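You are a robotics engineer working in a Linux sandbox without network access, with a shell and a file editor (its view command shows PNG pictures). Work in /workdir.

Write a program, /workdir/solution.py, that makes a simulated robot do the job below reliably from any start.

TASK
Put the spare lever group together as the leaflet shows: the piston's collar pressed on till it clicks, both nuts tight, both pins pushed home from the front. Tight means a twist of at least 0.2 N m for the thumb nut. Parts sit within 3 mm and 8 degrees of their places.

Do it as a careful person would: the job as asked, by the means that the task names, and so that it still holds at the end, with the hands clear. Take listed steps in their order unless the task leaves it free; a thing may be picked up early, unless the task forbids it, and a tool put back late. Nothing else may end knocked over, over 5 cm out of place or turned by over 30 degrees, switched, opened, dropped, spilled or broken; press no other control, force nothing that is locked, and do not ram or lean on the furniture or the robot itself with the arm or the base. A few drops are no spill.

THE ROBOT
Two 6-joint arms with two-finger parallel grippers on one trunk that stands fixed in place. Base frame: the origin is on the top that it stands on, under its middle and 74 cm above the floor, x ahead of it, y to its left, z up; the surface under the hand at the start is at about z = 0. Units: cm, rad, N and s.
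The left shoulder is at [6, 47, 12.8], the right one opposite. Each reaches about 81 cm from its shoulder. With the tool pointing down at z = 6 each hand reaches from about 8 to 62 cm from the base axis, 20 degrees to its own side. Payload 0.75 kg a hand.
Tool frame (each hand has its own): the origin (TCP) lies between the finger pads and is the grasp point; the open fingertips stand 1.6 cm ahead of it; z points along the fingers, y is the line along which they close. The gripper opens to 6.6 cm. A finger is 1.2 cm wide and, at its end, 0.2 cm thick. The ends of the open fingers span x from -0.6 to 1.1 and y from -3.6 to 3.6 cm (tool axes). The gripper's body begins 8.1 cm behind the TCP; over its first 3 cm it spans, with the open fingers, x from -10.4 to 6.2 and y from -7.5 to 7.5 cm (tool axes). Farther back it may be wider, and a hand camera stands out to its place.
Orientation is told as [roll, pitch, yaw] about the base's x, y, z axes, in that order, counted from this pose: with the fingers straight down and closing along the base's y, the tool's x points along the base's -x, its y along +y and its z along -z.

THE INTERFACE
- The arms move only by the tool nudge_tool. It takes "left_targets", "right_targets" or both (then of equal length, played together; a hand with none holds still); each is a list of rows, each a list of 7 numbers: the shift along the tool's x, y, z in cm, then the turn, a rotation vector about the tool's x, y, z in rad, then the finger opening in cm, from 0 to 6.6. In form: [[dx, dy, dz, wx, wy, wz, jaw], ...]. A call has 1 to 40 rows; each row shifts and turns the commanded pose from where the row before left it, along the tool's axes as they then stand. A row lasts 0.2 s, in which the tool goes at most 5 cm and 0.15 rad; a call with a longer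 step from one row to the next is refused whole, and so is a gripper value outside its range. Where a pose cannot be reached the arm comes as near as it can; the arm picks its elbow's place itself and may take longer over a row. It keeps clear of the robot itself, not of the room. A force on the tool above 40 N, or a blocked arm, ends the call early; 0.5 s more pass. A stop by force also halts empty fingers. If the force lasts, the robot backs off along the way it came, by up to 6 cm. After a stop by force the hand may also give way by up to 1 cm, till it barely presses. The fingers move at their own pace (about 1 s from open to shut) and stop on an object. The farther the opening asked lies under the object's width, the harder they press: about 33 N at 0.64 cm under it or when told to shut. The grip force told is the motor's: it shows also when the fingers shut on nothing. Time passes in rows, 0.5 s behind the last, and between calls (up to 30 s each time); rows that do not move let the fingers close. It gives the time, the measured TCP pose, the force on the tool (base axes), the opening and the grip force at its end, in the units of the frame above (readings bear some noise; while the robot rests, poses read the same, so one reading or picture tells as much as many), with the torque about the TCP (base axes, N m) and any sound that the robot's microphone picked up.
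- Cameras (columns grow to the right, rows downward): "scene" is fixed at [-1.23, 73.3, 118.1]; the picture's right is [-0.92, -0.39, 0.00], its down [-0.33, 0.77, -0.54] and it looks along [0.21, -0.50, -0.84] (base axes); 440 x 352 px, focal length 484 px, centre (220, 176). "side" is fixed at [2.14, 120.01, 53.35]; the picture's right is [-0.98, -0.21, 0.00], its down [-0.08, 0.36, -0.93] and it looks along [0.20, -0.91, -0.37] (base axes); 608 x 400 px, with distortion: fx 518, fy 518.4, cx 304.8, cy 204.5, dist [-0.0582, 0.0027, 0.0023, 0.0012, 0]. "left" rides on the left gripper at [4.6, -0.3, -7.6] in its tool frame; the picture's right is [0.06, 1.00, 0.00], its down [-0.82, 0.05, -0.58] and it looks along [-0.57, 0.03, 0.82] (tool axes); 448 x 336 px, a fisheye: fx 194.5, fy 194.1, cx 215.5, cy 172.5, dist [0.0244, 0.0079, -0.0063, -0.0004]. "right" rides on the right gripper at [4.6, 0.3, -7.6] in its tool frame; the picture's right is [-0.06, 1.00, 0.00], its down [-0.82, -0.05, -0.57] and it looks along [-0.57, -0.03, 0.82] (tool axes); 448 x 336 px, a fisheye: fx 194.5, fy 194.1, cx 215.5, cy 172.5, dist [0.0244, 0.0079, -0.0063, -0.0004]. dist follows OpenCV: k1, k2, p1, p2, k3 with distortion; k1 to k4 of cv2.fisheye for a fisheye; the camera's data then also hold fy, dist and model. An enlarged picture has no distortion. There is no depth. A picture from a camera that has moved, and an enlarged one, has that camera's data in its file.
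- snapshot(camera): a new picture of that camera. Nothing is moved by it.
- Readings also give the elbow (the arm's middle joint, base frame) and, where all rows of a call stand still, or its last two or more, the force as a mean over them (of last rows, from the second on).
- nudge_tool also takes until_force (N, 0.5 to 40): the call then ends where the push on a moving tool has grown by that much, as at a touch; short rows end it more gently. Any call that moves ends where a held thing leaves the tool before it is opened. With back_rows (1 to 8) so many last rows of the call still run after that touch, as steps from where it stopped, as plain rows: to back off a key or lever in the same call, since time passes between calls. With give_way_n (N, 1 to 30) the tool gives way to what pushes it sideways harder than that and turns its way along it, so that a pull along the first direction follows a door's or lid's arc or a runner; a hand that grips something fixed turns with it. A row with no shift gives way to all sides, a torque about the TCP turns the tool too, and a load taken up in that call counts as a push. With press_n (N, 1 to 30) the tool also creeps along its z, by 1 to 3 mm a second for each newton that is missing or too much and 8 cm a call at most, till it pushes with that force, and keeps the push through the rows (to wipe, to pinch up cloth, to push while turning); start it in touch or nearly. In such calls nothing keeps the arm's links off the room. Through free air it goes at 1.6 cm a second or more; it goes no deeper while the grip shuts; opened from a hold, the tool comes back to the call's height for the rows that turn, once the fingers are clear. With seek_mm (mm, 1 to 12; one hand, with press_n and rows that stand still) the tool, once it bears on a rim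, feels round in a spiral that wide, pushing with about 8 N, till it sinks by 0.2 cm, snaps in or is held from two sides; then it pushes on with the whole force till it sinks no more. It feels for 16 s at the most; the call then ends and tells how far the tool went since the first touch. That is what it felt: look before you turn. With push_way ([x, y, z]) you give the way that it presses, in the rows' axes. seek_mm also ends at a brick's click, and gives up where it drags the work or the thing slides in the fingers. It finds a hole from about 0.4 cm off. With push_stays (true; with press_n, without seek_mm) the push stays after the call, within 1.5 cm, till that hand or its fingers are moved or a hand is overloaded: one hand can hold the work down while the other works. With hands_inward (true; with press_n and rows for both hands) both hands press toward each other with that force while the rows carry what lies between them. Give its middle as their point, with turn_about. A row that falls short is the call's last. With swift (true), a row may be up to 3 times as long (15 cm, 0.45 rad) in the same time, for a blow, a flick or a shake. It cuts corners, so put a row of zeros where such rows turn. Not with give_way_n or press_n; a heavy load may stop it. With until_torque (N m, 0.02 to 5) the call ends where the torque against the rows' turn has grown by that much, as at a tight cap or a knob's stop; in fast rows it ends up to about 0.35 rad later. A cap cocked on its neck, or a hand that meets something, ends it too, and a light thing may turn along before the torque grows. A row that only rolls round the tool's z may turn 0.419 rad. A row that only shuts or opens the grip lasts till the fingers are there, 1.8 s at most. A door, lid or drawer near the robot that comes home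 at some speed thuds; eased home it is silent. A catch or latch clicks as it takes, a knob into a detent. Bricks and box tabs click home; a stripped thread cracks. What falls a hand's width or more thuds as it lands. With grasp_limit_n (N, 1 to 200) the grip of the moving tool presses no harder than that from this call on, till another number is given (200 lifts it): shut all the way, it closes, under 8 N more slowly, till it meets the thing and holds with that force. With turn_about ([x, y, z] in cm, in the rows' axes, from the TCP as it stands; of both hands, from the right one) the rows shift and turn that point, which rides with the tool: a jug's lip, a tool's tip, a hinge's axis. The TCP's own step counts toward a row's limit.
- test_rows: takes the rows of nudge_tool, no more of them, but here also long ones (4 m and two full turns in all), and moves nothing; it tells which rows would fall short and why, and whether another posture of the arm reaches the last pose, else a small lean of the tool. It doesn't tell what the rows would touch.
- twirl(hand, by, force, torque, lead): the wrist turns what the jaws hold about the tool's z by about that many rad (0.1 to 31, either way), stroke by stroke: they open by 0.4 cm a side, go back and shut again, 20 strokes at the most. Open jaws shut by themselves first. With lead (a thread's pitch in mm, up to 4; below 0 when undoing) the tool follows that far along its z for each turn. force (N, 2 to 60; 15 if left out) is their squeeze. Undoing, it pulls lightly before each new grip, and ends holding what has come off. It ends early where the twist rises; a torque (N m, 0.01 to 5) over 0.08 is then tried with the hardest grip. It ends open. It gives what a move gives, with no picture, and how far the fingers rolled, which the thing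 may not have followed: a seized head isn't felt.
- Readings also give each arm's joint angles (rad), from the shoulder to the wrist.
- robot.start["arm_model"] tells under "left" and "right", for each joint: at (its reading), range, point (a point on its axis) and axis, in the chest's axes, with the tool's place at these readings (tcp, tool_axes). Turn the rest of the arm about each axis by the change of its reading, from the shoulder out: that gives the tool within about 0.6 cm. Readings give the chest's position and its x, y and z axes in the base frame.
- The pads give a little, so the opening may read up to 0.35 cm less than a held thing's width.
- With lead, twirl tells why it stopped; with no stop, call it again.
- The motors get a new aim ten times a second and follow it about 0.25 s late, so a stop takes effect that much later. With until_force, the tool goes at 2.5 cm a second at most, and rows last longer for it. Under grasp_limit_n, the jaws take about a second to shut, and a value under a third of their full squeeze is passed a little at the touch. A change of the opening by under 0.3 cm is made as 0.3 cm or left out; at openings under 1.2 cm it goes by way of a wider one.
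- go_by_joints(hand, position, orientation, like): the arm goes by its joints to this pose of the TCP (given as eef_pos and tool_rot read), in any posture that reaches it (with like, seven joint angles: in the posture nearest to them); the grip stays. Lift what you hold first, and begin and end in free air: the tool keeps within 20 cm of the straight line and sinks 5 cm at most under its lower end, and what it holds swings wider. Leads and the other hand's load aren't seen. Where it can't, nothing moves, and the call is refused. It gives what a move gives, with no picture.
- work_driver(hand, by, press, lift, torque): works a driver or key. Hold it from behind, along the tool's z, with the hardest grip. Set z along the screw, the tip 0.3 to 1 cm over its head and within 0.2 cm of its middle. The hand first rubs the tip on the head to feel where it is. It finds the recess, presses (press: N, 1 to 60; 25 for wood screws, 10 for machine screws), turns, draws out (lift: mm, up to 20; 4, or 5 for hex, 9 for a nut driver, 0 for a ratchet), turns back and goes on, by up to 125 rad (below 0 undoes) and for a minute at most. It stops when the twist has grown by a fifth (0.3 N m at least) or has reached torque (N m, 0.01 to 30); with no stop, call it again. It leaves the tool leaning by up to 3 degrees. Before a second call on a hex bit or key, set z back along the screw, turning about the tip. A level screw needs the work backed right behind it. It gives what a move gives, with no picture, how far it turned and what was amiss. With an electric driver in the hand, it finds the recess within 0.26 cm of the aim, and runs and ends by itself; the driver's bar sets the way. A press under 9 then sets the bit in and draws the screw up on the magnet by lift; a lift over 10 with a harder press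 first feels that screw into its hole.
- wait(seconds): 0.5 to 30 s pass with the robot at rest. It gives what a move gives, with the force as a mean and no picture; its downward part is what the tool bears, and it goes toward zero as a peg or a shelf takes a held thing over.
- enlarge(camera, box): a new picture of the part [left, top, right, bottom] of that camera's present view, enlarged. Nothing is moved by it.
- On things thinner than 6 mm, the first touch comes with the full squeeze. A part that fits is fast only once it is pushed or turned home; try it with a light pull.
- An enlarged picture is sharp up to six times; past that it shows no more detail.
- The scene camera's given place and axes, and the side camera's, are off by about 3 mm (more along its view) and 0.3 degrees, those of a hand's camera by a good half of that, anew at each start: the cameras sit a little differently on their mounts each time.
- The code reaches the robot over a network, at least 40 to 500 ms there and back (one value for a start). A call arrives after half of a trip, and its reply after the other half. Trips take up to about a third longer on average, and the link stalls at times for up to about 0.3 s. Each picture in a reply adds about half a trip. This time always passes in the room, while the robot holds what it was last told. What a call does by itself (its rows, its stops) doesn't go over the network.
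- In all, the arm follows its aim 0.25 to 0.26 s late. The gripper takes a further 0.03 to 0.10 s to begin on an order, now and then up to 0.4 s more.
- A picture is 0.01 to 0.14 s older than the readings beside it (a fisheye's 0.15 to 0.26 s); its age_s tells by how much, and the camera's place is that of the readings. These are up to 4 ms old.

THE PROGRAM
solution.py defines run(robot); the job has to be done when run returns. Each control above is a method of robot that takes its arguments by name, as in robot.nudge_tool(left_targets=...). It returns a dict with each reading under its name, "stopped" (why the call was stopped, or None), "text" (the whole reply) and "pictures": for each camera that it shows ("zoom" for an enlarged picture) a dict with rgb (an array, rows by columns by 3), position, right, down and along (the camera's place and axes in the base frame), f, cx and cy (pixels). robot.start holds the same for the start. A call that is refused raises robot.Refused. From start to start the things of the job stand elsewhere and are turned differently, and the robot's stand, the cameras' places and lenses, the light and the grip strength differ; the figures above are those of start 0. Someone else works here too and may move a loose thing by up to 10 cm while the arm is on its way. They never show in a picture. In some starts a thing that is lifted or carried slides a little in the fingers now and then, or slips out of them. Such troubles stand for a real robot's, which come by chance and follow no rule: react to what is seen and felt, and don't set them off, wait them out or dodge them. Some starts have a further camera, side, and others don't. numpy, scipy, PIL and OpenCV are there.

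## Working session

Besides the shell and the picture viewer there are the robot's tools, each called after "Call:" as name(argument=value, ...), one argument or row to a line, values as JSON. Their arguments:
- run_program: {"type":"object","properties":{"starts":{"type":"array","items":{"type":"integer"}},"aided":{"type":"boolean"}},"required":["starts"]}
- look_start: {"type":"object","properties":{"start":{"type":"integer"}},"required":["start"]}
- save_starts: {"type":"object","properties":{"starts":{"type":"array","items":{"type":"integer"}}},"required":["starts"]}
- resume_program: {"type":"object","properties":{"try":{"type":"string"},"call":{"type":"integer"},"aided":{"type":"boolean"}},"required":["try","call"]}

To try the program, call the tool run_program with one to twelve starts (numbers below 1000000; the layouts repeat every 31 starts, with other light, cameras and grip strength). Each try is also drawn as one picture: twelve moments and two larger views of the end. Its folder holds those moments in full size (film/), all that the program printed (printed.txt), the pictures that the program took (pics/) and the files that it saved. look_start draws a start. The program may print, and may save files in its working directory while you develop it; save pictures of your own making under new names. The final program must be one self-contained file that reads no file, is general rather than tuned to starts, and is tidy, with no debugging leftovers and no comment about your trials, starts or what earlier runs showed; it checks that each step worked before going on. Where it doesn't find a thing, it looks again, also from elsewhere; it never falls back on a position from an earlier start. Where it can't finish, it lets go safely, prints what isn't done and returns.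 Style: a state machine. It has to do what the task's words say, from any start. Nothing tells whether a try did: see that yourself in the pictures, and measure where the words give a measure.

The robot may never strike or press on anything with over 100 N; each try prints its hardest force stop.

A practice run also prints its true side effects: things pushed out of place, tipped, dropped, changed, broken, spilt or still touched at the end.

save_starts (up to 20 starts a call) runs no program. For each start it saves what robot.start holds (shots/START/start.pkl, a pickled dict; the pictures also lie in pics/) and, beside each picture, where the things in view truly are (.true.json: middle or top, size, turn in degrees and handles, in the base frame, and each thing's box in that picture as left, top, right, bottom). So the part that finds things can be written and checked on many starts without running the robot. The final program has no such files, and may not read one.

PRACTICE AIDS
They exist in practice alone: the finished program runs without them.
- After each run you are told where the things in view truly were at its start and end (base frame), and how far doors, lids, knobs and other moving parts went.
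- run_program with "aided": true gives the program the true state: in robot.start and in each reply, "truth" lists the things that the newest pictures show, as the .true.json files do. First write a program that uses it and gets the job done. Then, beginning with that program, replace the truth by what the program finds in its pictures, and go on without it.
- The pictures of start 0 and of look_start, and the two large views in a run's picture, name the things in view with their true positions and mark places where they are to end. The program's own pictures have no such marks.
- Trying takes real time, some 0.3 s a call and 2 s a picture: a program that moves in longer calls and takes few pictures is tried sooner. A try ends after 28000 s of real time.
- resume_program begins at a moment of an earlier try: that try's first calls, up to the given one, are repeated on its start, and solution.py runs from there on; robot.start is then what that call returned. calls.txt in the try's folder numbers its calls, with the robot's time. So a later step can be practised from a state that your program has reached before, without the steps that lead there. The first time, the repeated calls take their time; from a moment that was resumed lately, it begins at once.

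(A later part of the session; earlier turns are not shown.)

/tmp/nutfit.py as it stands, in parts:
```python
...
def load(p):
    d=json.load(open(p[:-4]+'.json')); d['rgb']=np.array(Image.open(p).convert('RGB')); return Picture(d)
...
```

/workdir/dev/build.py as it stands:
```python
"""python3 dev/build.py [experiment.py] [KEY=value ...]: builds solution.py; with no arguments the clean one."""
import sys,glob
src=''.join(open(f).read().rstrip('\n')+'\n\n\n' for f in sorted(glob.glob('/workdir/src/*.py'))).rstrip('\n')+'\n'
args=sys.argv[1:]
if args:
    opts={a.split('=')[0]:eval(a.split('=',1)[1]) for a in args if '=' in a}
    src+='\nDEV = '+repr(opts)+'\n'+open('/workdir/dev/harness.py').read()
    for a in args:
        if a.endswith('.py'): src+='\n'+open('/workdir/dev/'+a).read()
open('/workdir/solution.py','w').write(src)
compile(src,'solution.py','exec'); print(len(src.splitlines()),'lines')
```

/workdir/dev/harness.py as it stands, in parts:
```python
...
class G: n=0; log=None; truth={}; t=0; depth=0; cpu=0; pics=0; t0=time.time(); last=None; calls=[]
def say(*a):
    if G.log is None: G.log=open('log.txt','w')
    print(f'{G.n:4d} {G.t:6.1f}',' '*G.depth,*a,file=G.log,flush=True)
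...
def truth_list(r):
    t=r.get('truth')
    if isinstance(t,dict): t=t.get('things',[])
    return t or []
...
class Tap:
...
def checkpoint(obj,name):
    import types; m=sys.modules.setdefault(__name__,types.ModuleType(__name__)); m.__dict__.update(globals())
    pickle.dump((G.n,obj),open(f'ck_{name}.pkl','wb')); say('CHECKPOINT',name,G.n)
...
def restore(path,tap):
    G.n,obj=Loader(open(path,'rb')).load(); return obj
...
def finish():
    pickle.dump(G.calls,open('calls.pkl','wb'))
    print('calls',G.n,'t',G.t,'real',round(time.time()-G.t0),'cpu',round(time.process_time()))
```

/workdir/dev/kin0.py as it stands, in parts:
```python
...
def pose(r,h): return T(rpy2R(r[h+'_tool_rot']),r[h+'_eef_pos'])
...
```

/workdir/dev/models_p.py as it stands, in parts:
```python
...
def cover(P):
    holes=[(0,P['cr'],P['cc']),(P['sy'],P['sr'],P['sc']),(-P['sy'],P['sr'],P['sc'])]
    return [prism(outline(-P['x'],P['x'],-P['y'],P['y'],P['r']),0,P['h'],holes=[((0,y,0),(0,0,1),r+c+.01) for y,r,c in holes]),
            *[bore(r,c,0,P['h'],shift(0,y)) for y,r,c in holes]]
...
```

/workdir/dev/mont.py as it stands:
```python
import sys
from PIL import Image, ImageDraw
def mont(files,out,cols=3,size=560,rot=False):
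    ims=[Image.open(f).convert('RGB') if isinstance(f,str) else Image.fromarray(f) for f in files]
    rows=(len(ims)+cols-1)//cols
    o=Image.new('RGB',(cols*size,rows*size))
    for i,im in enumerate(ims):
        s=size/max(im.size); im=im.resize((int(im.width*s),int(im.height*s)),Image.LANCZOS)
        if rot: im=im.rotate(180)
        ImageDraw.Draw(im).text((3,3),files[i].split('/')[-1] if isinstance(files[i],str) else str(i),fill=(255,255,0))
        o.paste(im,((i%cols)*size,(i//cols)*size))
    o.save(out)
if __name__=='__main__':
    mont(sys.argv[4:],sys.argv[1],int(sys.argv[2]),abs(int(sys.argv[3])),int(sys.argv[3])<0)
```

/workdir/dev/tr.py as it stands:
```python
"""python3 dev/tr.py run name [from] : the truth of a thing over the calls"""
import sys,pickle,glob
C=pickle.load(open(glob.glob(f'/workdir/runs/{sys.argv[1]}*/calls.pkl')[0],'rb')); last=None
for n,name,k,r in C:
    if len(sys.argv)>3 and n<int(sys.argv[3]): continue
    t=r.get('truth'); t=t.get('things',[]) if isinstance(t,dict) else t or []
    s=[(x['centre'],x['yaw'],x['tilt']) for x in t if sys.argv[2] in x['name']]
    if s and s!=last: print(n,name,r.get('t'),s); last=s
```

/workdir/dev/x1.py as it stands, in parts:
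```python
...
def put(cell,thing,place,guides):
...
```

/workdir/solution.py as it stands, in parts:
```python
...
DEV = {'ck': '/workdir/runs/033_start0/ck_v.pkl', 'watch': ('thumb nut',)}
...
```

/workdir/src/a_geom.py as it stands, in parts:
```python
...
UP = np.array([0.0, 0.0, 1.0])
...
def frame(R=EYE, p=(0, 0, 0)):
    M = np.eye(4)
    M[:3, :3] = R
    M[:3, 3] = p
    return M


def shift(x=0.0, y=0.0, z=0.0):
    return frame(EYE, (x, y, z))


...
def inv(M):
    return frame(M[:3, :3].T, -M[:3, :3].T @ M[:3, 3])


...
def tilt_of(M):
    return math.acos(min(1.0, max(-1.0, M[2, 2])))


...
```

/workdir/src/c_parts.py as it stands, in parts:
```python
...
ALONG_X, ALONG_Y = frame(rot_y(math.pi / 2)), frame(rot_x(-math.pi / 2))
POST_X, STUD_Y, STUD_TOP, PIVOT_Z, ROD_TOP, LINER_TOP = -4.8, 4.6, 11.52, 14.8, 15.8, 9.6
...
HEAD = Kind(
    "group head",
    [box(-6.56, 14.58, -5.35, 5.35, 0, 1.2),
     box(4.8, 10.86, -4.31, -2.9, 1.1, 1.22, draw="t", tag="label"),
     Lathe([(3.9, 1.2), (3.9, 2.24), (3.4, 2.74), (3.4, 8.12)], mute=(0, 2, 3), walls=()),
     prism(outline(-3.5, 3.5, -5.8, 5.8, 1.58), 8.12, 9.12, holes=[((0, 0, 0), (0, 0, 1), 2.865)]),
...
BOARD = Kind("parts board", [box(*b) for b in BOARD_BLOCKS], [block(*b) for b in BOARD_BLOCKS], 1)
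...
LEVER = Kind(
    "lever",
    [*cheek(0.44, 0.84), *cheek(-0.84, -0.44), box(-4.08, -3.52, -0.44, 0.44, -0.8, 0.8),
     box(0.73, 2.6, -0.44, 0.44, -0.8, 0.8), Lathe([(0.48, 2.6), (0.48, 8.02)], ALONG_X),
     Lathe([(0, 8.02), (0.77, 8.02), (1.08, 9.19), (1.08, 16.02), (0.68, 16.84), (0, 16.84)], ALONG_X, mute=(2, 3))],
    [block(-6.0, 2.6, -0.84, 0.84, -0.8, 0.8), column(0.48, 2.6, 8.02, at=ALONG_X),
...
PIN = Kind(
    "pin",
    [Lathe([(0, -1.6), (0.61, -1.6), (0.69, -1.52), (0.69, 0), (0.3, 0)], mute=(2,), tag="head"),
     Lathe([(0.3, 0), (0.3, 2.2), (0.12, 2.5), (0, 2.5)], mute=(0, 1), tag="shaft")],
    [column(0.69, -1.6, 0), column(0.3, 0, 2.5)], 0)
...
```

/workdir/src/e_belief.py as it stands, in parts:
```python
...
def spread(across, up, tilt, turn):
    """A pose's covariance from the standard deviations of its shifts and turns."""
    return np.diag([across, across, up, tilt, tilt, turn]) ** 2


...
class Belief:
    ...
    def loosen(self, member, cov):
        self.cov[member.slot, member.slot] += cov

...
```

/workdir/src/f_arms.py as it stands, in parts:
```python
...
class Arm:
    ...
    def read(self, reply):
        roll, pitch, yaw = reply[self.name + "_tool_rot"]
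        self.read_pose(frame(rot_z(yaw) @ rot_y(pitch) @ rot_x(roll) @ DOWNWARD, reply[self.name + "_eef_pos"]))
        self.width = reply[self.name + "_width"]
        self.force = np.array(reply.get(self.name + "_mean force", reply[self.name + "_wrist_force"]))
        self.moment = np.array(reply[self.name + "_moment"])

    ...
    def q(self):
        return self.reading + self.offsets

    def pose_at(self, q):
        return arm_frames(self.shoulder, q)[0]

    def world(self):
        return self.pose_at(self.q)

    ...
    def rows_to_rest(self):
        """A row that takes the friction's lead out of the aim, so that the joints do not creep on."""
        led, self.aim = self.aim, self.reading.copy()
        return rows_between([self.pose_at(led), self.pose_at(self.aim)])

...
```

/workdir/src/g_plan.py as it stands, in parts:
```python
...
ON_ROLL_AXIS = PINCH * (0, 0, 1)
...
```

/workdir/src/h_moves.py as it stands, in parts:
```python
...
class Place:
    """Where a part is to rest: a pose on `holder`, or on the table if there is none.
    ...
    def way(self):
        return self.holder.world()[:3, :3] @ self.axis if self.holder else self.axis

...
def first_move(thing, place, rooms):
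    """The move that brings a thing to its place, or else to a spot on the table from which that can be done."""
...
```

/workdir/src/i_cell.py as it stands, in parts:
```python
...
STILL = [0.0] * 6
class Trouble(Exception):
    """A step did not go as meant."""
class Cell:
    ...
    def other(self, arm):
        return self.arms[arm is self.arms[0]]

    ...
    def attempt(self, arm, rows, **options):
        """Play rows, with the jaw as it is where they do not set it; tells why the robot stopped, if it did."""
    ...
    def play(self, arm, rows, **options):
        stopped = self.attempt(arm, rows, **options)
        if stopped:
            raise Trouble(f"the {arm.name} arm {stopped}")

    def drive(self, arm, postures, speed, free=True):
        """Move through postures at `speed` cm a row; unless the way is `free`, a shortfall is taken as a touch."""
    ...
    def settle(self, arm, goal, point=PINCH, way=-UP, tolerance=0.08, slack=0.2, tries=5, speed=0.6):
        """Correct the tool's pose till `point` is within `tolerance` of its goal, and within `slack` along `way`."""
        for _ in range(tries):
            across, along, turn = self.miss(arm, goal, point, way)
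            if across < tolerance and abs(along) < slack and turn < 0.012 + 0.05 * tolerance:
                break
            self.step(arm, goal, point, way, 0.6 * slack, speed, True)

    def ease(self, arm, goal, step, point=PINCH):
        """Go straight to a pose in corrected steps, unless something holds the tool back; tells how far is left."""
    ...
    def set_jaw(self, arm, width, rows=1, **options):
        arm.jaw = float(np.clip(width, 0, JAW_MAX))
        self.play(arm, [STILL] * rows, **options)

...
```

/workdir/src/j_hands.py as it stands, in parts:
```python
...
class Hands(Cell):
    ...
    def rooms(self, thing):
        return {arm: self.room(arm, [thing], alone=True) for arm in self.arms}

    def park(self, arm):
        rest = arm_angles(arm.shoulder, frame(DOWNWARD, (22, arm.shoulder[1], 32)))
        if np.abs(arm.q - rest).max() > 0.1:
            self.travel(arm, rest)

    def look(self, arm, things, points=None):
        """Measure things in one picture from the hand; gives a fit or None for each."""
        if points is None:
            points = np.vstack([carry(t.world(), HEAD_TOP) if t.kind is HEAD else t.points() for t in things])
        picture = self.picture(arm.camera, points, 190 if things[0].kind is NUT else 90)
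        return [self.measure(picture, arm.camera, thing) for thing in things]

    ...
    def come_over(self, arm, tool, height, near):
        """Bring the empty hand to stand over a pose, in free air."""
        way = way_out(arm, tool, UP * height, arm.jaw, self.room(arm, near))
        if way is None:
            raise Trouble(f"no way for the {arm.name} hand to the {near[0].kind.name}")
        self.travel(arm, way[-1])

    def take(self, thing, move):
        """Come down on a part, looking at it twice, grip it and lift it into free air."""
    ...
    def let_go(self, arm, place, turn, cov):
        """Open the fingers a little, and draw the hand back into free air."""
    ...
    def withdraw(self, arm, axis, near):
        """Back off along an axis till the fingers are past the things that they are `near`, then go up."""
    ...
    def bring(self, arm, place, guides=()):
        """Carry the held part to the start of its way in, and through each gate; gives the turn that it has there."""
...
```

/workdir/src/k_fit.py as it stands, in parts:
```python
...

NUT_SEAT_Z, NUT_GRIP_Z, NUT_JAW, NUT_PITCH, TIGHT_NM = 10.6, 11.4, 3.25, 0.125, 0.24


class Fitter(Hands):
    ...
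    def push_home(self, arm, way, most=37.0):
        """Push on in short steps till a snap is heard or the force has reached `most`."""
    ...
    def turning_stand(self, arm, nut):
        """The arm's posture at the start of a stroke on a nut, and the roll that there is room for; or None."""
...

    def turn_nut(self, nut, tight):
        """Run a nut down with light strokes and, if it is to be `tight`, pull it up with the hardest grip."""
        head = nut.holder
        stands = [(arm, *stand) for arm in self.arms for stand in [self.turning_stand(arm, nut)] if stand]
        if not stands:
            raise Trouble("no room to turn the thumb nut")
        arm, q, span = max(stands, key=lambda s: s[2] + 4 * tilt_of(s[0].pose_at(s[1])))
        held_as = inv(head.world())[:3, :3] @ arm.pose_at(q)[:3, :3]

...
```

```bash
cd /workdir; python3 - <<'EOF'
p='src/k_fit.py'; s=open(p).read()
a=s.index('    def turn_nut(')
s=s[:a]+'''    def grasp_nut(self, nut):
        """Put the open fingers round a nut on its stud, at the start of a stroke."""
        stands = [(arm, *stand) for arm in self.arms for stand in [self.turning_stand(arm, nut)] if stand]
        if not stands:
            raise Trouble("no room to turn the thumb nut")
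        strokes = Strokes(nut, *max(stands, key=lambda s: s[2] + 4 * tilt_of(s[0].pose_at(s[1]))))
        arm = strokes.arm
        self.park(self.other(arm))
        self.set_jaw(arm, NUT_JAW, rows=2)
        self.come_over(arm, strokes.tool(), 1.8, [nut])
        self.watch_nut(strokes)
        self.settle(arm, strokes.tool(1.8), ON_ROLL_AXIS, tolerance=0.12, slack=0.4)
        if self.ease(arm, strokes.tool(), 0.9, ON_ROLL_AXIS) > 0.4:
            raise Trouble("the fingers met something beside the thumb nut")
        return strokes

    def watch_nut(self, strokes):
        nut = strokes.nut
        self.belief.loosen(nut.holder, spread(0.1, 0, 0, 0.01))
        self.belief.loosen(nut, spread(0, 0.15, 0, 0))
        if not all(self.look(strokes.arm, [nut.holder, nut])):
            raise Trouble("the thumb nut is not seen on its stud")

    def centre_on_nut(self, strokes):
        self.settle(strokes.arm, strokes.tool(), ON_ROLL_AXIS, tolerance=0.14, slack=0.25, tries=3)

    def run_down(self, strokes):
        """Turn a nut with a light grip, which cannot drag the head, till it is about to meet the cover."""
        arm, nut, span = strokes.arm, strokes.nut, strokes.span
        shut = [row + [0.0] for row in [STILL, *roll_rows(span, 0.4), STILL]]
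        stalls = 0
        while nut.pose[2, 3] > NUT_SEAT_Z + 0.13 and stalls < 3:
            before = nut.pose[2, 3]
            count = int(np.clip((before - NUT_SEAT_Z - 0.08) / NUT_SINK / span, 1, 7 / span))
            for _ in range(count):
                self.centre_on_nut(strokes)
                self.play(arm, arm.rows_to_rest() + shut + [STILL] * 2 + roll_rows(-span, 0.4) + [STILL],
                          grasp_limit_n=6.0 + 5 * stalls)
            self.watch_nut(strokes)
            stalls += before - nut.pose[2, 3] < 0.3 * count * span * NUT_SINK

    def tighten(self, strokes):
        """Turn a nut with the hardest grip till it bears, then pull it up; gives the twist that it took."""
        arm = strokes.arm

        def grip():
            self.centre_on_nut(strokes)
            self.play(arm, arm.rows_to_rest() + [STILL + [0.0]], grasp_limit_n=200)
            arm.jaw = 0.0
            return arm.q[5]

        def release(roll):
            arm.aim[5] = arm.reading[5]
            self.set_jaw(arm, NUT_JAW, rows=3)
            self.drive(arm, [np.r_[arm.q[:5], roll]], 2.0)

        for _ in range(int(20 / strokes.span)):
            roll = grip()
            bears = self.attempt(arm, roll_rows(strokes.span, 0.06), until_torque=0.18)
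            release(roll)
            if bears:
                roll, twists = grip(), [0.0]
                while len(twists) < 7 and sum(twists[-2:]) / 2 < FULL_TWIST:
                    self.play(arm, roll_rows(0.1, 0.05) + [STILL] * 2)
                    twists.append(-float(arm.moment @ arm.world()[:3, 2]))
                say('TWISTS', np.array(twists), nuts())
                release(roll)
                twist = max(np.convolve(twists, (0.5, 0.5), "valid")) - ROLL_FRICTION
                if twist > TIGHT_TWIST:
                    return twist
            self.watch_nut(strokes)
        raise Trouble("the thumb nut does not come tight")
'''
s=s.replace('''NUT_SEAT_Z, NUT_GRIP_Z, NUT_JAW, NUT_PITCH, TIGHT_NM = 10.6, 11.4, 3.25, 0.125, 0.24
''','''NUT_SEAT_Z, NUT_GRIP_Z, NUT_JAW = 10.6, 11.4, 3.25
NUT_SINK = 0.125 / (2 * math.pi)  # cm for each rad
TIGHT_TWIST, FULL_TWIST, ROLL_FRICTION = 0.2, 0.34, 0.04  # N m


def roll_rows(angle, most):
    count = int(math.ceil(abs(angle) / most))
    return [[0.0] * 5 + [angle / count]] * count


class Strokes:
    """How an arm stands on a nut at the start of each stroke, and how far it can roll from there."""

    def __init__(self, nut, arm, q, span):
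        self.nut, self.arm, self.span = nut, arm, span
        self.axes = nut.holder.world()[:3, :3].T @ arm.pose_at(q)[:3, :3]

    def tool(self, height=0.0):
        x, y, z = self.nut.pose[:3, 3]
        ends = np.array([x, y, max(NUT_GRIP_Z, z + 0.45) + height])
        return self.nut.holder.world() @ frame(self.axes, ends - self.axes @ ON_ROLL_AXIS)
''')
open(p,'w').write(s)
EOF
cat > dev/x5.py <<'EOF'
def nuts(): return [(t['centre'],t['yaw'],t['tilt']) for t in truth_list(G.last) if t['name'] in ('thumb nut','cylinder cover') and t['centre'][2]>5]
def tr(name): return [(t['centre'],t['yaw'],t['tilt']) for t in truth_list(G.last) if name in t['name']]
def run(robot):
    tap=Tap(robot)
    try:
        cell,W,done=restore(DEV['ck'],tap); cell.robot=tap; G.last=robot.start; head=W[HEAD][0]; a,b=done[-2:]
        for n in (a,b):
            st=cell.grasp_nut(n); print(cell.tighten(st),nuts()); cell.withdraw(st.arm,UP,[n])
        checkpoint((cell,W,done),'x')
        lever=W[LEVER][0]; piston=done[1]
        put(cell,lever,Place(head,shift(0.05,0,PIVOT_Z),2.6,0.05,[1.8]),[head,piston]); done.append(lever)
        print(tr('lever'),tr('piston'),tr('head'))
        checkpoint((cell,W,done),'y')
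    except Exception:
        say(traceback.format_exc()); print(traceback.format_exc()[-400:])
    finish()
EOF
python3 dev/build.py x1.py x5.py "ck='/workdir/runs/035_start0/ck_w.pkl'" "watch=('hand lever',)"
```

```text
1977 lines
```

Call:
resume_program(
  try="035_start0",
  call=522,
  aided=true,
)

```text
start 0: the program ran to its end; ended at 951 s after 72 calls; force stops 0; side effects: none; picture: runs/036_start0/film.png
truly, at the start (base frame, cm): spare group head middle [27.0, 6.0, 7.9], turned 89.0 degrees; cylinder liner middle [47.2, 15.1, 3.2], turned 58.0 degrees; piston middle [42.8, 34.7, 6.4], turned -104.0 degrees; piston seal middle [23.0, 31.2, 0.4], turned -112.0 degrees; piston seal middle [28.5, 39.6, 0.4], turned -136.0 degrees; spacer ring middle [39.2, 6.1, 0.4], turned 13.0 degrees; cylinder cover middle [29.2, -18.7, 2.3], turned -63.0 degrees; hand lever middle [42.4, -19.5, 3.9], turned -63.0 degrees; cross pin middle [36.0, -26.0, 3.4], turned -63.0 degrees; cross pin middle [38.2, -30.4, 3.4], turned -63.0 degrees; piston collar middle [34.5, 25.3, 0.8], turned -52.0 degrees; thumb nut middle [26.9, -29.9, 1.6], turned -63.0 degrees; thumb nut middle [31.8, -35.2, 1.6], turned 98.0 degrees; parts board middle [34.3, -23.4, 2.4], turned -63.0 degrees; lever group leaflet middle [64.3, 2.2, 13.3], turned -91.0 degrees; mill crank middle [41.6, 49.2, 16.3], turned -90.0 degrees
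truly, at the end (base frame, cm): spare group head middle [27.0, 5.9, 7.9], turned 89.0 degrees; cylinder liner middle [26.9, 1.8, 6.4], turned 134.0 degrees; piston middle [26.9, 1.8, 9.4], turned -92.0 degrees; cylinder cover middle [26.8, 1.8, 10.1], turned 89.0 degrees; hand lever middle [27.0, 7.2, 14.8], turned 89.0 degrees; cross pin middle [36.0, -26.0, 3.4], turned -63.0 degrees; cross pin middle [38.2, -30.4, 3.4], turned -63.0 degrees; thumb nut middle [31.5, 1.8, 11.4], turned -79.0 degrees; thumb nut middle [22.3, 1.9, 11.4], turned 21.0 degrees; mill crank middle [41.6, 49.2, 16.3], turned -90.0 degrees; crank nut middle [41.6, 53.4, 16.3], turned -90.0 degrees; mill hopper middle [41.6, 53.4, 11.5], turned -90.0 degrees; worn cone burr middle [27.6, 46.4, 2.0], turned -90.0 degrees; ring burr middle [41.6, 53.4, 8.0], turned -90.0 degrees; cone burr middle [41.6, 53.4, 8.6], turned -90.0 degrees; scrap tray middle [26.6, 60.4, 1.0], turned -90.0 degrees
0.3101438648211167 [([26.8, 1.8, 10.1], 89.0, 0), ([31.5, 1.8, 11.4], -79.0, 0), ([22.3, 1.9, 11.4], 22.0, 0)]
0.34209305513521576 [([26.8, 1.8, 10.1], 89.0, 0), ([31.5, 1.8, 11.4], -79.0, 0), ([22.3, 1.9, 11.4], 21.0, 0)]
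[([27.0, 7.2, 14.8], 89.0, 0)] [([26.9, 1.8, 9.4], -92.0, 0)] [([27.0, 5.9, 7.9], 89.0, 0)]
calls 594 t 950.9 real 178 cpu 5
```

```bash
cd /workdir; grep -E "TWIST|CHECK|heard" runs/036_start0/log.txt | cut -c1-230; sed -n '/PLAN/,$p' runs/036_start0/log.txt | cut -c1-190
```

```text
 539  870.9  TWISTS [0.   0.26 0.14 0.3  0.35 0.35] [([26.8, 1.8, 10.1], 89.0, 0), ([31.5, 1.8, 11.4], -79.0, 0), ([22.3, 1.9, 11.4], 22.0, 0)]
 561  898.1  TWISTS [0.   0.28 0.08 0.27 0.5 ] [([26.8, 1.8, 10.1], 89.0, 0), ([31.5, 1.8, 11.4], -79.0, 0), ([22.3, 1.9, 11.4], 21.0, 0)]
 564  902.6  CHECKPOINT x 564
 594  950.9  CHECKPOINT y 594
 564  902.6  PLAN lever right cost 0.19 grip 0.07 direct True cpu 0.0
 564  902.6  take(lever,_)
 564  902.6   park(left)
 564  902.6    travel(left,_)
 565  903.6     . nudge l 2  pos [22.22  2.1  20.91] F [-4.6 11.2 -5.2] M [-0.19 -0.08  0.05] w 3.25 0.2  [(3.9, 0)]
 566  911.7     . nudge l 37  pos [21.99 47.2  32.09] F [ 4.1 -0.4  5.1] M [ 0.1  -0.2   0.02] w 3.25 0.0  [(3.9, 0)]
 567  912.5   . nudge r 1  pos [ 21.06 -46.75  32.03] F [0.1 0.5 0. ] M [ 0.02 -0.01 -0.02] w 3.21 0.1  [(3.9, 0)]
 567  912.5   travel(right,_)
 568  918.0    . nudge r 24  pos [ 40.64 -16.93  15.84] F [-8.1 -6.3 -2.8] M [-0.06  0.19 -0.01] w 3.21 0.0  [(3.9, 0)]
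 569  919.0    . nudge r 2  pos [ 40.61 -16.35  12.07] F [2.5 0.2 2.4] M [-0.02  0.18  0.  ] w 3.21 0.0  [(3.9, 0)]
 570  919.0     see lever OK score 0.70 n 507 chi 5.0 off [ 0.14 -0.01  0.13] [ 0.2 -0.6 -0.1] sd 0.21 err [ 0.16  0.02 -0.01] tilt 0.2/0 yaw -63.3/-63.0 cpu 0.3
 571  921.7   . nudge r 8  pos [ 40.67 -16.78   7.12] F [1.6 1.7 4. ] M [-0.15  0.16 -0.03] w 3.21 0.1  [(3.9, 0)]
 571  921.7     settled across 0.12 along -0.13 turn 0.3 band [0.13 0.83 0.44 0.13 0.16 0.21]
 572  921.7     see lever OK score 0.67 n 554 chi 1.3 off [ 0.03  0.02 -0.04] [0.2 0.  0.2] sd 0.11 err [ 0.15  0.   -0.02] tilt 0.2/0 yaw -63.4/-63.0 cpu 0.2
 573  923.0   . nudge r 2  pos [ 40.59 -16.72   7.06] F [-2.  -1.5 -0.6] M [-0.18  0.07  0.03] w 3.21 0.0  [(3.9, 0)]
 574  924.1   . nudge r 2  pos [ 40.72 -16.58   7.08] F [2.5 0.6 0.7] M [-0.1   0.2  -0.02] w 3.21 0.0  [(3.9, 0)]
 574  924.1     settled across 0.09 along -0.21 turn 0.3 band [0.13 0.83 0.44 0.13 0.16 0.21]
 574  924.1   ease(right,_,0.90)
 575  925.1    . nudge r 2  pos [ 40.63 -16.71   6.19] F [0.3 0.6 3.2] M [-0.11  0.14 -0.02] w 3.21 0.0  [(3.9, 0)]
 576  926.1    . nudge r 2  pos [ 40.71 -16.67   5.32] F [0.9 1.  3.1] M [-0.08  0.23 -0.04] w 3.21 0.0  [(3.9, 0)]
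 576  926.1    -> -0.02
 576  926.1     settled across 0.02 along -0.02 turn 0.4 band [0.13 0.83 0.44 0.13 0.16 0.21]
 577  927.1   . nudge r 1 {'grasp_limit_n': 200} pos [ 40.7  -16.69   5.26] F [0.5 2.6 8. ] M [-0.08  0.19 -0.01] w 1.61 32.8  [(3.9, 0)]
 578  928.5   . nudge r 4  pos [ 40.71 -16.67   8.21] F [ 0.2  0.2 -6.4] M [ 0.17 -0.15  0.01] w 1.61 32.6  [(6.9, 1)]
 579  928.5     see lever OK score 0.67 n 613 chi 0.9 off [-0.02 -0.05 -0.09] [0.5 0.3 0.1] sd 0.14 err [ 0.18 -0.02 -0.03] tilt 0.6/1 yaw -63.2/-63.0 cpu 0.4
 579  928.5  bring(right,_,_)
 579  928.5   park(left)
 579  928.5   travel(right,_)
 580  937.8    . nudge r 40  pos [27.08  3.48 21.52] F [ -7.  -15.2  -8.8] M [ 0.04 -0.08 -0.06] w 1.61 33.0  [(19.9, 1)]
 581  938.8    . nudge r 2  pos [26.85  3.27 19.85] F [ 8.7 18.2  4.2] M [-0.31  0.04 -0.03] w 1.61 33.1  [(18.2, 1)]
 582  938.8     see lever OK score 0.73 n 601 chi 0.2 off [-0.01 -0.01  0.  ] [-0.1 -0.   0.1] sd 0.07 err [-0.12 -0.19  0.08] tilt 0.7/1 yaw 89.7/89.0 cpu 0.2
 582  938.8     see group head OK score 0.75 n 158 chi 3.4 off [ 0.08  0.01 -0.12] [0.  0.2 0. ] sd 0.19 err [-0.17 -0.25  0.05] tilt 0.1/0 yaw 89.7/89.0 cpu 0.1
 582  938.8     see piston OK score 0.59 n 56 chi 1.7 off [ 0.04 -0.01  0.  ] [-0.  -0.2 -0.1] sd 0.06 err [-0.04 -0.17  0.05] tilt 0.1/0 yaw -90.3/-92.0 cpu 0.0
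 583  940.3   . nudge r 2  pos [26.86  3.24 19.15] F [ 7.3 17.8  3.5] M [-0.32  0.04 -0.01] w 1.61 32.9  [(17.5, 0)]
 583  940.3     settled across 0.06 along 0.07 turn 0.3 band [0.14 1.19 0.3  0.14 0.14 0.21]
 584  940.3     see lever OK score 0.72 n 603 chi 0.0 off [-0.   -0.01  0.  ] [-0.  0.  0.] sd 0.07 err [-0.09 -0.15  0.01] tilt 0.3/0 yaw 89.8/89.0 cpu 0.2
 584  940.3     see group head OK score 0.80 n 159 chi 2.3 off [-0.    0.03 -0.03] [0.  0.2 0.1] sd 0.06 err [-0.16 -0.24  0.05] tilt 0.1/0 yaw 89.7/89.0 cpu 0.1
 584  940.3     see piston OK score 0.63 n 53 chi 1.8 off [ 0.04 -0.01  0.  ] [-0.1 -0.2 -0. ] sd 0.05 err [-0.02 -0.16  0.05] tilt 0.1/0 yaw -90.3/-92.0 cpu 0.0
 585  941.8   . nudge r 2  pos [26.87  3.31 18.61] F [ 8.8 16.2  3. ] M [-0.27  0.06  0.  ] w 1.61 32.3  [(17.0, 1)]
 585  941.8     settled across 0.06 along -0.07 turn 0.5 band [0.14 1.2  0.31 0.14 0.14 0.21]
 585  941.8   ease(right,_,1.20,_)
 586  942.8    . nudge r 2  pos [26.91  3.25 17.99] F [ 9.3 15.7  3.5] M [-0.32  0.1   0.15] w 1.61 33.2  [(16.4, 1)]
 587  943.8    . nudge r 2  pos [26.92  3.26 17.77] F [ -4.3 -10.5  -4.1] M [-0.05 -0.07  0.11] w 1.61 32.5  [(16.1, 2)]
 587  943.8    -> 0.09
 587  943.8   ease(right,_,0.80,_)
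 588  944.8    . nudge r 2  pos [26.94  3.29 17.44] F [ 8.8 19.4  3.8] M [-0.34 -0.01  0.1 ] w 1.61 32.7  [(15.5, 5)]
 589  945.9    . nudge r 2  pos [26.94  3.27 17.05] F [3.5 3.  6.4] M [0.03 0.02 0.13] w 1.61 32.5  [(15.2, 3)]
 590  946.9    . nudge r 2  pos [26.95  3.28 16.77] F [-1.2 -4.8  1.9] M [ 0.28 -0.14  0.12] w 1.61 33.2  [(15.1, 2)]
 591  947.9    . nudge r 2  pos [26.95  3.29 16.69] F [ -5.5 -13.   -3. ] M [ 0.38 -0.13  0.05] w 1.61 33.0  [(15.0, 1)]
 591  947.9    -> 0.13
 591  947.9  let_go(right,_,_,_)
 592  949.3   . nudge r 3 {'grasp_limit_n': 200} pos [26.93  3.32 16.61] F [-1.6 -4.9  0.1] M [-0.08  0.09  0.04] w 2.53 0.0  [(14.8, 0)]
 592  949.3   withdraw(right,_,_)
 593  950.9    . nudge r 5  pos [26.92  3.18 21.22] F [ -6.2 -14.5  -7.7] M [ 0.12 -0.14 -0.05] w 2.53 0.0  [(14.8, 0)]
 594  950.9    see group head OK score 0.78 n 272 chi 1.1 off [-0.04  0.02 -0.03] [ 0.  0. -0.] sd 0.08 err [-0.16 -0.24  0.05] tilt 0.1/0 yaw 89.7/89.0 cpu 0.1
 594  950.9    see piston OK score 0.68 n 49 chi 1.1 off [ 0.03  0.   -0.01] [-0.1 -0.1 -0.1] sd 0.05 err [-0.01 -0.15  0.05] tilt 0.1/0 yaw -90.2/-92.0 cpu 0.0
 594  950.9    see lever OK score 0.78 n 450 chi 4.3 off [-0.06 -0.14  0.04] [-0.  -0.4 -0.5] sd 0.23 err [-0.15 -0.12 -0.08] tilt 0.6/0 yaw 89.8/89.0 cpu 0.2
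 594  950.9  CHECKPOINT y 594
```

```bash
cd /workdir; grep -E "^ 5(2[89]|3[0-9]|5[1-9]|6[01])" runs/036_start0/log.txt | grep nudge | cut -c1-250 | sed 's/\[(3.9, 0)\]//; s/the commanded pose.*//'; python3 - <<'EOF'
import pickle
C=pickle.load(open('/workdir/runs/036_start0/calls.pkl','rb'))
for n,name,k,r in C:
    if name=='nudge_tool' and (532<=n<=541 or 553<=n<=563):
        h='left' if 'left_targets' in k else 'right'
        t=r['truth']; t=t.get('things',[]) if isinstance(t,dict) else t
        print(n,round(r[h+'_joint angles'][-1],3),r[h+'_moment'][2],[x['yaw'] for x in t if 'thumb' in x['name']])
EOF
```

```text
 528  856.9   . nudge l 2  pos [31.53  1.88 13.51] F [ 0.4 -1.4  3.1] M [ 0.24  0.07 -0.02] w 3.23 0.0  
 529  857.9   . nudge l 2  pos [31.52  1.88 13.46] F [ 1.  -1.1  4. ] M [ 0.18  0.07 -0.01] w 3.23 0.0  
 530  859.1  . nudge l 2 {'grasp_limit_n': 200} pos [31.46  1.93 13.36] F [-5.3  9.  -3.8] M [-0.41 -0.16 -0.01] w 2.49 32.9  
 531  860.1  . nudge l 30 {'until_torque': 0.18} pos [31.46  1.92 13.36] F [ 2.9 -5.1  3.1] M [ 0.27  0.09 -0.27] w 2.49 32.8 ['stopped in row 3 (left hand): the torque grew by the amount asked; 
 532  861.6  . nudge l 3  pos [31.45  1.93 13.35] F [ 3.5 -5.1  2. ] M [ 0.24  0.08 -0.04] w 3.29 0.0  
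 533  862.6  . nudge l 2  pos [31.47  1.94 13.34] F [ 2.7 -4.6  1.9] M [ 0.2   0.09 -0.01] w 3.29 0.0  
 534  863.8  . nudge l 2 {'grasp_limit_n': 200} pos [31.47  1.94 13.33] F [ 2.9 -4.2  2.7] M [ 0.2   0.08 -0.11] w 2.49 33.4  
 535  865.2  . nudge l 4  pos [31.48  1.95 13.33] F [ 1.1 -3.5  2.1] M [0.07 0.1  0.26] w 2.49 33.2  
 536  866.6  . nudge l 4  pos [31.5   1.96 13.33] F [ 1.6 -1.3  1.1] M [0.01 0.16 0.14] w 2.45 32.9  
 537  868.0  . nudge l 4  pos [31.51  1.96 13.33] F [ 1.6 -2.3  0.5] M [ 0.14 -0.04  0.3 ] w 2.43 33.4  
 538  869.5  . nudge l 4  pos [31.51  1.95 13.33] F [-4.5  6.7  0.8] M [-0.31 -0.07  0.35] w 2.43 32.6  
 539  870.9  . nudge l 4  pos [31.5   1.94 13.33] F [ 0. -3.  0.] M [-0.12  0.1   0.35] w 2.43 33.2  
 551  885.5   . nudge l 2  pos [22.26  2.02 13.31] F [ 0.3 -0.9  3.8] M [0.18 0.07 0.01] w 3.23 0.2  
 552  886.8  . nudge l 2 {'grasp_limit_n': 200} pos [22.25  2.04 13.29] F [ 0.8 -3.2 -0.4] M [ 0.12  0.04 -0.01] w 2.49 32.8  
 553  887.8  . nudge l 31 {'until_torque': 0.18} pos [22.22  2.   13.29] F [ 2.7 -6.7  5.6] M [ 0.17  0.09 -0.34] w 2.51 33.1 ['stopped in row 3 (left hand): the torque grew by the amount asked; 
 554  889.2  . nudge l 3  pos [22.21  2.02 13.29] F [-1.2  3.9 -1.5] M [-0.24 -0.06  0.  ] w 3.29 0.0  
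 555  890.2  . nudge l 2  pos [22.19  2.09 13.31] F [-0.7  2.1 -1.2] M [ 0.07  0.04 -0.03] w 3.29 0.2  
 556  891.2  . nudge l 2  pos [22.27  1.95 13.32] F [ 1.6 -3.9  1.7] M [0.17 0.12 0.01] w 3.29 0.0  
 557  892.5  . nudge l 2 {'grasp_limit_n': 200} pos [22.19  1.95 13.26] F [ 1.7 -6.1  6. ] M [ 0.36  0.21 -0.11] w 2.51 32.9  
 558  893.9  . nudge l 4  pos [22.18  1.95 13.26] F [-2.2  1.4  0. ] M [-0.04  0.03  0.28] w 2.51 32.4  
 559  895.3  . nudge l 4  pos [22.16  1.95 13.27] F [-3.3  5.7 -0.7] M [-0.22 -0.13  0.08] w 2.45 32.6  
 560  896.7  . nudge l 4  pos [22.19  1.97 13.27] F [-2.3  5.  -0.8] M [-0.19 -0.11  0.27] w 2.43 33.3  
 561  898.1  . nudge l 4  pos [22.22  2.   13.28] F [-3.6  6.1  0.5] M [-0.35 -0.2   0.5 ] w 2.43 32.7  
532 1.908 -0.04 [-66.0, 22.0]
533 1.936 -0.01 [-66.0, 22.0]
534 1.939 -0.11 [-66.0, 22.0]
535 1.862 0.26 [-66.0, 22.0]
536 1.759 0.14 [-67.0, 22.0]
537 1.669 0.3 [-68.0, 22.0]
538 1.571 0.35 [-74.0, 22.0]
539 1.475 0.35 [-79.0, 22.0]
540 1.449 0.01 [-79.0, 22.0]
541 1.908 0.0 [-79.0, 22.0]
553 2.07 -0.34 [-79.0, 22.0]
554 2.098 0.0 [-79.0, 22.0]
555 2.143 -0.03 [-79.0, 22.0]
556 2.119 0.01 [-79.0, 22.0]
557 2.121 -0.11 [-79.0, 22.0]
558 2.046 0.28 [-79.0, 22.0]
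559 1.936 0.08 [-79.0, 22.0]
560 1.845 0.27 [-79.0, 22.0]
561 1.759 0.5 [-79.0, 21.0]
562 1.726 0.0 [-79.0, 21.0]
563 2.091 -0.04 [-79.0, 21.0]
```

```bash
cd /workdir; cat > dev/x5.py <<'EOF'
def tr(name): return [(t['centre'],t['yaw'],t['tilt']) for t in truth_list(G.last) if name in t['name']]
def run(robot):
    tap=Tap(robot)
    try:
        cell,W,done=restore(DEV['ck'],tap); cell.robot=tap; G.last=robot.start; head=W[HEAD][0]; lever=done[-1]
        for x in (POST_X,0):
            pin=W[PIN].pop(0); pin.put(inv(W[BOARD][0].world())@pin.world(),spread(.05,.05,.01,.01),W[BOARD][0])
            place=Place(lever,shift(x,-0.84,0)@ALONG_Y,3.2,0.0,[2.5],np.array([0,-1.,0]))
            move=first_move(pin,place,cell.rooms(pin)); arm=move.arm; say('PLAN',arm.name,move.cost,move.grip.cost,move.place is place)
            cell.take(pin,move); checkpoint((cell,W,done,pin,arm),f'p{x}')
            turn=cell.bring(arm,place,[lever]); print(tr('pin'),tr('head'))
            print(cell.push_home(arm,-place.way(),15),tr('pin'),tr('head'))
            cell.let_go(arm,place,turn,spread(.1,.1,.01,.01)); cell.look(arm,[lever,pin])
        checkpoint((cell,W,done),'z')
    except Exception:
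        say(traceback.format_exc()); print(traceback.format_exc()[-400:])
    finish()
EOF
python3 dev/build.py x1.py x5.py "ck='/workdir/runs/036_start0/ck_y.pkl'"
```

```text
1978 lines
```

Call:
resume_program(
  try="036_start0",
  call=594,
  aided=true,
)

```text
start 0: the program ran to its end; ended at 982 s after 18 calls; force stops 0; side effects: lg pin0 is still touched; picture: runs/037_start0/film.png
truly, at the start (base frame, cm): spare group head middle [27.0, 6.0, 7.9], turned 89.0 degrees; cylinder liner middle [47.2, 15.1, 3.2], turned 58.0 degrees; piston middle [42.8, 34.7, 6.4], turned -104.0 degrees; piston seal middle [23.0, 31.2, 0.4], turned -112.0 degrees; piston seal middle [28.5, 39.6, 0.4], turned -136.0 degrees; spacer ring middle [39.2, 6.1, 0.4], turned 13.0 degrees; cylinder cover middle [29.2, -18.7, 2.3], turned -63.0 degrees; hand lever middle [42.4, -19.5, 3.9], turned -63.0 degrees; cross pin middle [36.0, -26.0, 3.4], turned -63.0 degrees; cross pin middle [38.2, -30.4, 3.4], turned -63.0 degrees; piston collar middle [34.5, 25.3, 0.8], turned -52.0 degrees; thumb nut middle [26.9, -29.9, 1.6], turned -63.0 degrees; thumb nut middle [31.8, -35.2, 1.6], turned 98.0 degrees; parts board middle [34.3, -23.4, 2.4], turned -63.0 degrees; lever group leaflet middle [64.3, 2.2, 13.3], turned -91.0 degrees; mill crank middle [41.6, 49.2, 16.3], turned -90.0 degrees
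truly, at the end (base frame, cm): spare group head middle [27.0, 5.9, 7.9], turned 89.0 degrees; cylinder liner middle [26.9, 1.8, 6.4], turned 134.0 degrees; piston middle [26.9, 1.8, 9.4], turned -92.0 degrees; cylinder cover middle [26.8, 1.8, 10.1], turned 89.0 degrees; hand lever middle [27.0, 7.2, 14.8], turned 89.0 degrees; cross pin middle [31.0, -2.9, 17.4], turned 82.0 degrees; cross pin middle [40.0, -33.8, 3.4], turned -59.0 degrees; thumb nut middle [31.5, 1.8, 11.4], turned -79.0 degrees; thumb nut middle [22.3, 1.9, 11.4], turned 21.0 degrees; mill crank middle [41.6, 49.2, 16.3], turned -90.0 degrees; crank nut middle [41.6, 53.4, 16.3], turned -90.0 degrees; mill hopper middle [41.6, 53.4, 11.5], turned -90.0 degrees; parts board middle [36.1, -26.9, 2.4], turned -59.0 degrees; worn cone burr middle [27.6, 46.4, 2.0], turned -90.0 degrees; ring burr middle [41.6, 53.4, 8.0], turned -90.0 degrees; cone burr middle [41.6, 53.4, 8.6], turned -90.0 degrees
ettle
    r=_settle(self,arm,goal,point,way,*a,**k); m=self.miss(arm,goal,point,way)
  File "solution.py", line 1357, in settle
    self.step(arm, goal, point, way, 0.6 * slack, speed, True)
    ~~~~~~~~~^^^^^^^^^^^^^^^^^^^^^^^^^^^^^^^^^^^^^^^^^^^^^^^^^
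  File "solution.py", line 1346, in step
    raise Trouble(f"out of the {arm.name} arm's reach")
<run_path>.Trouble: out of the right arm's reach

calls 612 t 981.6 real 80 cpu 2
```

```bash
cd /workdir; cut -c1-200 runs/037_start0/log.txt | head -75
```

```text
 594    0.0  PLAN right 0.4697722711205553 0.140625 True
 594    0.0  take(pin,_)
 594    0.0   park(left)
 595  952.7   . nudge r 1  pos [26.86  3.24 21.24] F [ -5.6 -11.7  -4.8] M [ 0.06 -0.11 -0.04] w 2.81 0.0  
 595  952.7   travel(right,_)
 596  958.8    . nudge r 27  pos [ 30.57 -28.65  16.17] F [3.8 5.1 0.6] M [-0.04  0.12 -0.11] w 2.81 0.0  
 597  960.6    . nudge r 6  pos [ 30.93 -28.91   7.97] F [ 0.3 -0.5  4.7] M [-0.14  0.09 -0.1 ] w 2.81 0.0  
 598  960.6     see pin OK score 0.53 n 110 chi 7.6 off [ 0.14 -0.27  0.12] [ 1.  -0.2  0.5] sd 0.18 err [ 0.27 -0.02 -0.05] tilt 89.5/91 yaw -63.1/-63.0 cpu 0.1
 599  961.9   . nudge r 2  pos [ 31.59 -29.03   3.94] F [0.  1.  3.9] M [-0.16  0.1  -0.13] w 2.81 0.0  
 599  961.9     settled across 0.24 along -0.02 turn 0.4 band [0.14 0.74 0.29 0.17 0.11 0.22]
 600  961.9     see pin OK score 0.59 n 141 chi 3.8 off [ 0.01 -0.08  0.09] [ 0.5 -0.2  0.7] sd 0.11 err [ 0.35  0.   -0.08] tilt 89.3/91 yaw -63.2/-63.0 cpu 0.1
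 601  963.2   . nudge r 2  pos [ 31.44 -29.07   3.82] F [ 1.1  2.5 -2.2] M [-0.18  0.01 -0.05] w 2.81 0.1  
 601  963.2     settled across 0.07 along -0.02 turn 0.4 band [0.14 0.74 0.29 0.16 0.11 0.22]
 601  963.2   ease(right,_,0.90)
 602  964.3    . nudge r 2  pos [ 32.19 -28.74   3.92] F [-4.2 -4.2 -0.3] M [ 0.16 -0.02  0.13] w 2.81 0.0  
 603  965.3    . nudge r 2  pos [ 33.05 -28.39   3.85] F [-4.9 -3.1  1.2] M [-0.13  0.04 -0.11] w 2.81 0.1  
 604  966.3    . nudge r 2  pos [ 33.91 -27.94   3.9 ] F [-4.7 -4.5  0. ] M [-0.13 -0.01 -0.04] w 2.81 0.0  
 604  966.3    -> 0.07
 604  966.3     settled across 0.08 along -0.03 turn 0.2 band [0.14 0.74 0.29 0.16 0.11 0.22]
 605  967.5   . nudge r 1 {'grasp_limit_n': 200} pos [ 33.93 -27.91   3.87] F [-4.6 -3.2  0.3] M [-0.03 -0.01  0.02] w 1.23 32.9  
 606  969.4   . nudge r 6  pos [ 31.13 -29.27   7.84] F [  1.6   0.1 -10. ] M [0.04 0.06 0.09] w 1.23 32.9  
 607  969.4     see pin OK score 0.62 n 235 chi 1.6 off [-0.03 -0.03 -0.15] [-0.7  0.1 -0. ] sd 0.14 err [0.28 0.02 0.06] tilt 90.8/88 yaw 11.1/-64.0 cpu 0.2
 607  969.4  CHECKPOINT p-4.8 607
 607  969.4  bring(right,_,_)
 607  969.4   park(left)
 607  969.4   travel(right,_)
 608  971.2    . nudge r 4  pos [ 30.94 -29.02  15.81] F [ 0.6  1.4 -9.7] M [0.02 0.1  0.06] w 1.23 33.2  
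 609  980.0    . nudge r 40  pos [33.37 -4.29 19.71] F [-9.4 -9.9 -5. ] M [ 0.08 -0.16 -0.08] w 1.23 32.6 ['heard: thud'] 
 610  981.6    . nudge r 5  pos [33.27 -3.69 19.78] F [-6.9 -6.5 -3.2] M [-0.06 -0.07  0.  ] w 1.23 32.1  
 611  981.6     see pin REJECTED score 0.30 n 112 chi 3.9 off [-0.03  0.03 -0.08] [ 0.4  0.3 -1.2] sd 0.07 err [-0.21 -0.21  0.84] tilt 91.3/63 yaw 164.6/82.0 cpu 0.2
 611  981.6     see lever OK score 0.75 n 515 chi 5.6 off [ 0.13  0.08 -0.15] [0.4 0.2 0.3] sd 0.13 err [-0.17 -0.1  -0.02] tilt 0.2/0 yaw 89.9/89.0 cpu 0.2
 612  981.6     see pin OK score 0.63 n 234 chi 11.1 off [0.02 0.01 0.66] [-25.2   1.3   1. ] sd 0.41 err [-0.04 -0.04 -0.1 ] tilt 115.6/63 yaw 156.3/82.0 cpu 0.3
 612  981.6  Traceback (most recent call last):
  File "solution.py", line 1972, in run
    turn=cell.bring(arm,place,[lever]); print(tr('pin'),tr('head'))
  File "solution.py", line 1839, in g
    try: r=f(self,*a,**k)
           ~^^^^^^^^^^^^^
  File "solution.py", line 1575, in bring
    self.settle(arm, tool(place.back), lead(), -place.way(), tolerance=0.25, slack=0.3, tries=2, speed=1.0)
    ~~~~~~~~~~~^^^^^^^^^^^^^^^^^^^^^^^^^^^^^^^^^^^^^^^^^^^^^^^^^^^^^^^^^^^^^^^^^^^^^^^^^^^^^^^^^^^^^^^^^^^^
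  File "solution.py", line 1863, in settle
    r=_settle(self,arm,goal,point,way,*a,**k); m=self.miss(arm,goal,point,way)
  File "solution.py", line 1357, in settle
    self.step(arm, goal, point, way, 0.6 * slack, speed, True)
    ~~~~~~~~~^^^^^^^^^^^^^^^^^^^^^^^^^^^^^^^^^^^^^^^^^^^^^^^^^
  File "solution.py", line 1346, in step
    raise Trouble(f"out of the {arm.name} arm's reach")
<run_path>.Trouble: out of the right arm's reach
```

```bash
cd /workdir; python3 dev/tr.py 037 "board"; python3 dev/tr.py 037 "pin"; python3 dev/tr.py 036 "board"; python3 dev/mont.py /tmp/m.png 3 420 runs/037_start0/v*.jpg
```

```text
595 nudge_tool 952.7 [([34.3, -23.4, 2.4], -63.0, 0)]
605 nudge_tool 967.5 [([34.4, -23.6, 2.4], -63.0, 0)]
606 nudge_tool 969.4 [([33.7, -24.7, 5.6], -64.0, 16)]
608 nudge_tool 971.2 [([33.6, -26.3, 12.2], -45.0, 46)]
609 nudge_tool 980.0 [([36.1, -26.9, 2.4], -59.0, 0)]
595 nudge_tool 952.7 [([36.0, -26.0, 3.4], -63.0, 91)]
605 nudge_tool 967.5 [([36.1, -26.1, 3.4], -64.0, 90)]
606 nudge_tool 969.4 [([33.5, -27.7, 7.4], -64.0, 88)]
607 enlarge None [([33.5, -27.7, 7.5], -64.0, 88)]
608 nudge_tool 971.2 [([33.4, -27.8, 15.2], -66.0, 80)]
609 nudge_tool 980.0 [([31.1, -3.7, 17.3], 88.0, 60)]
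610 nudge_tool 981.6 [([31.0, -2.9, 17.4], 82.0, 63)]
523 nudge_tool 852.0 [([34.3, -23.4, 2.4], -63.0, 0)]
```

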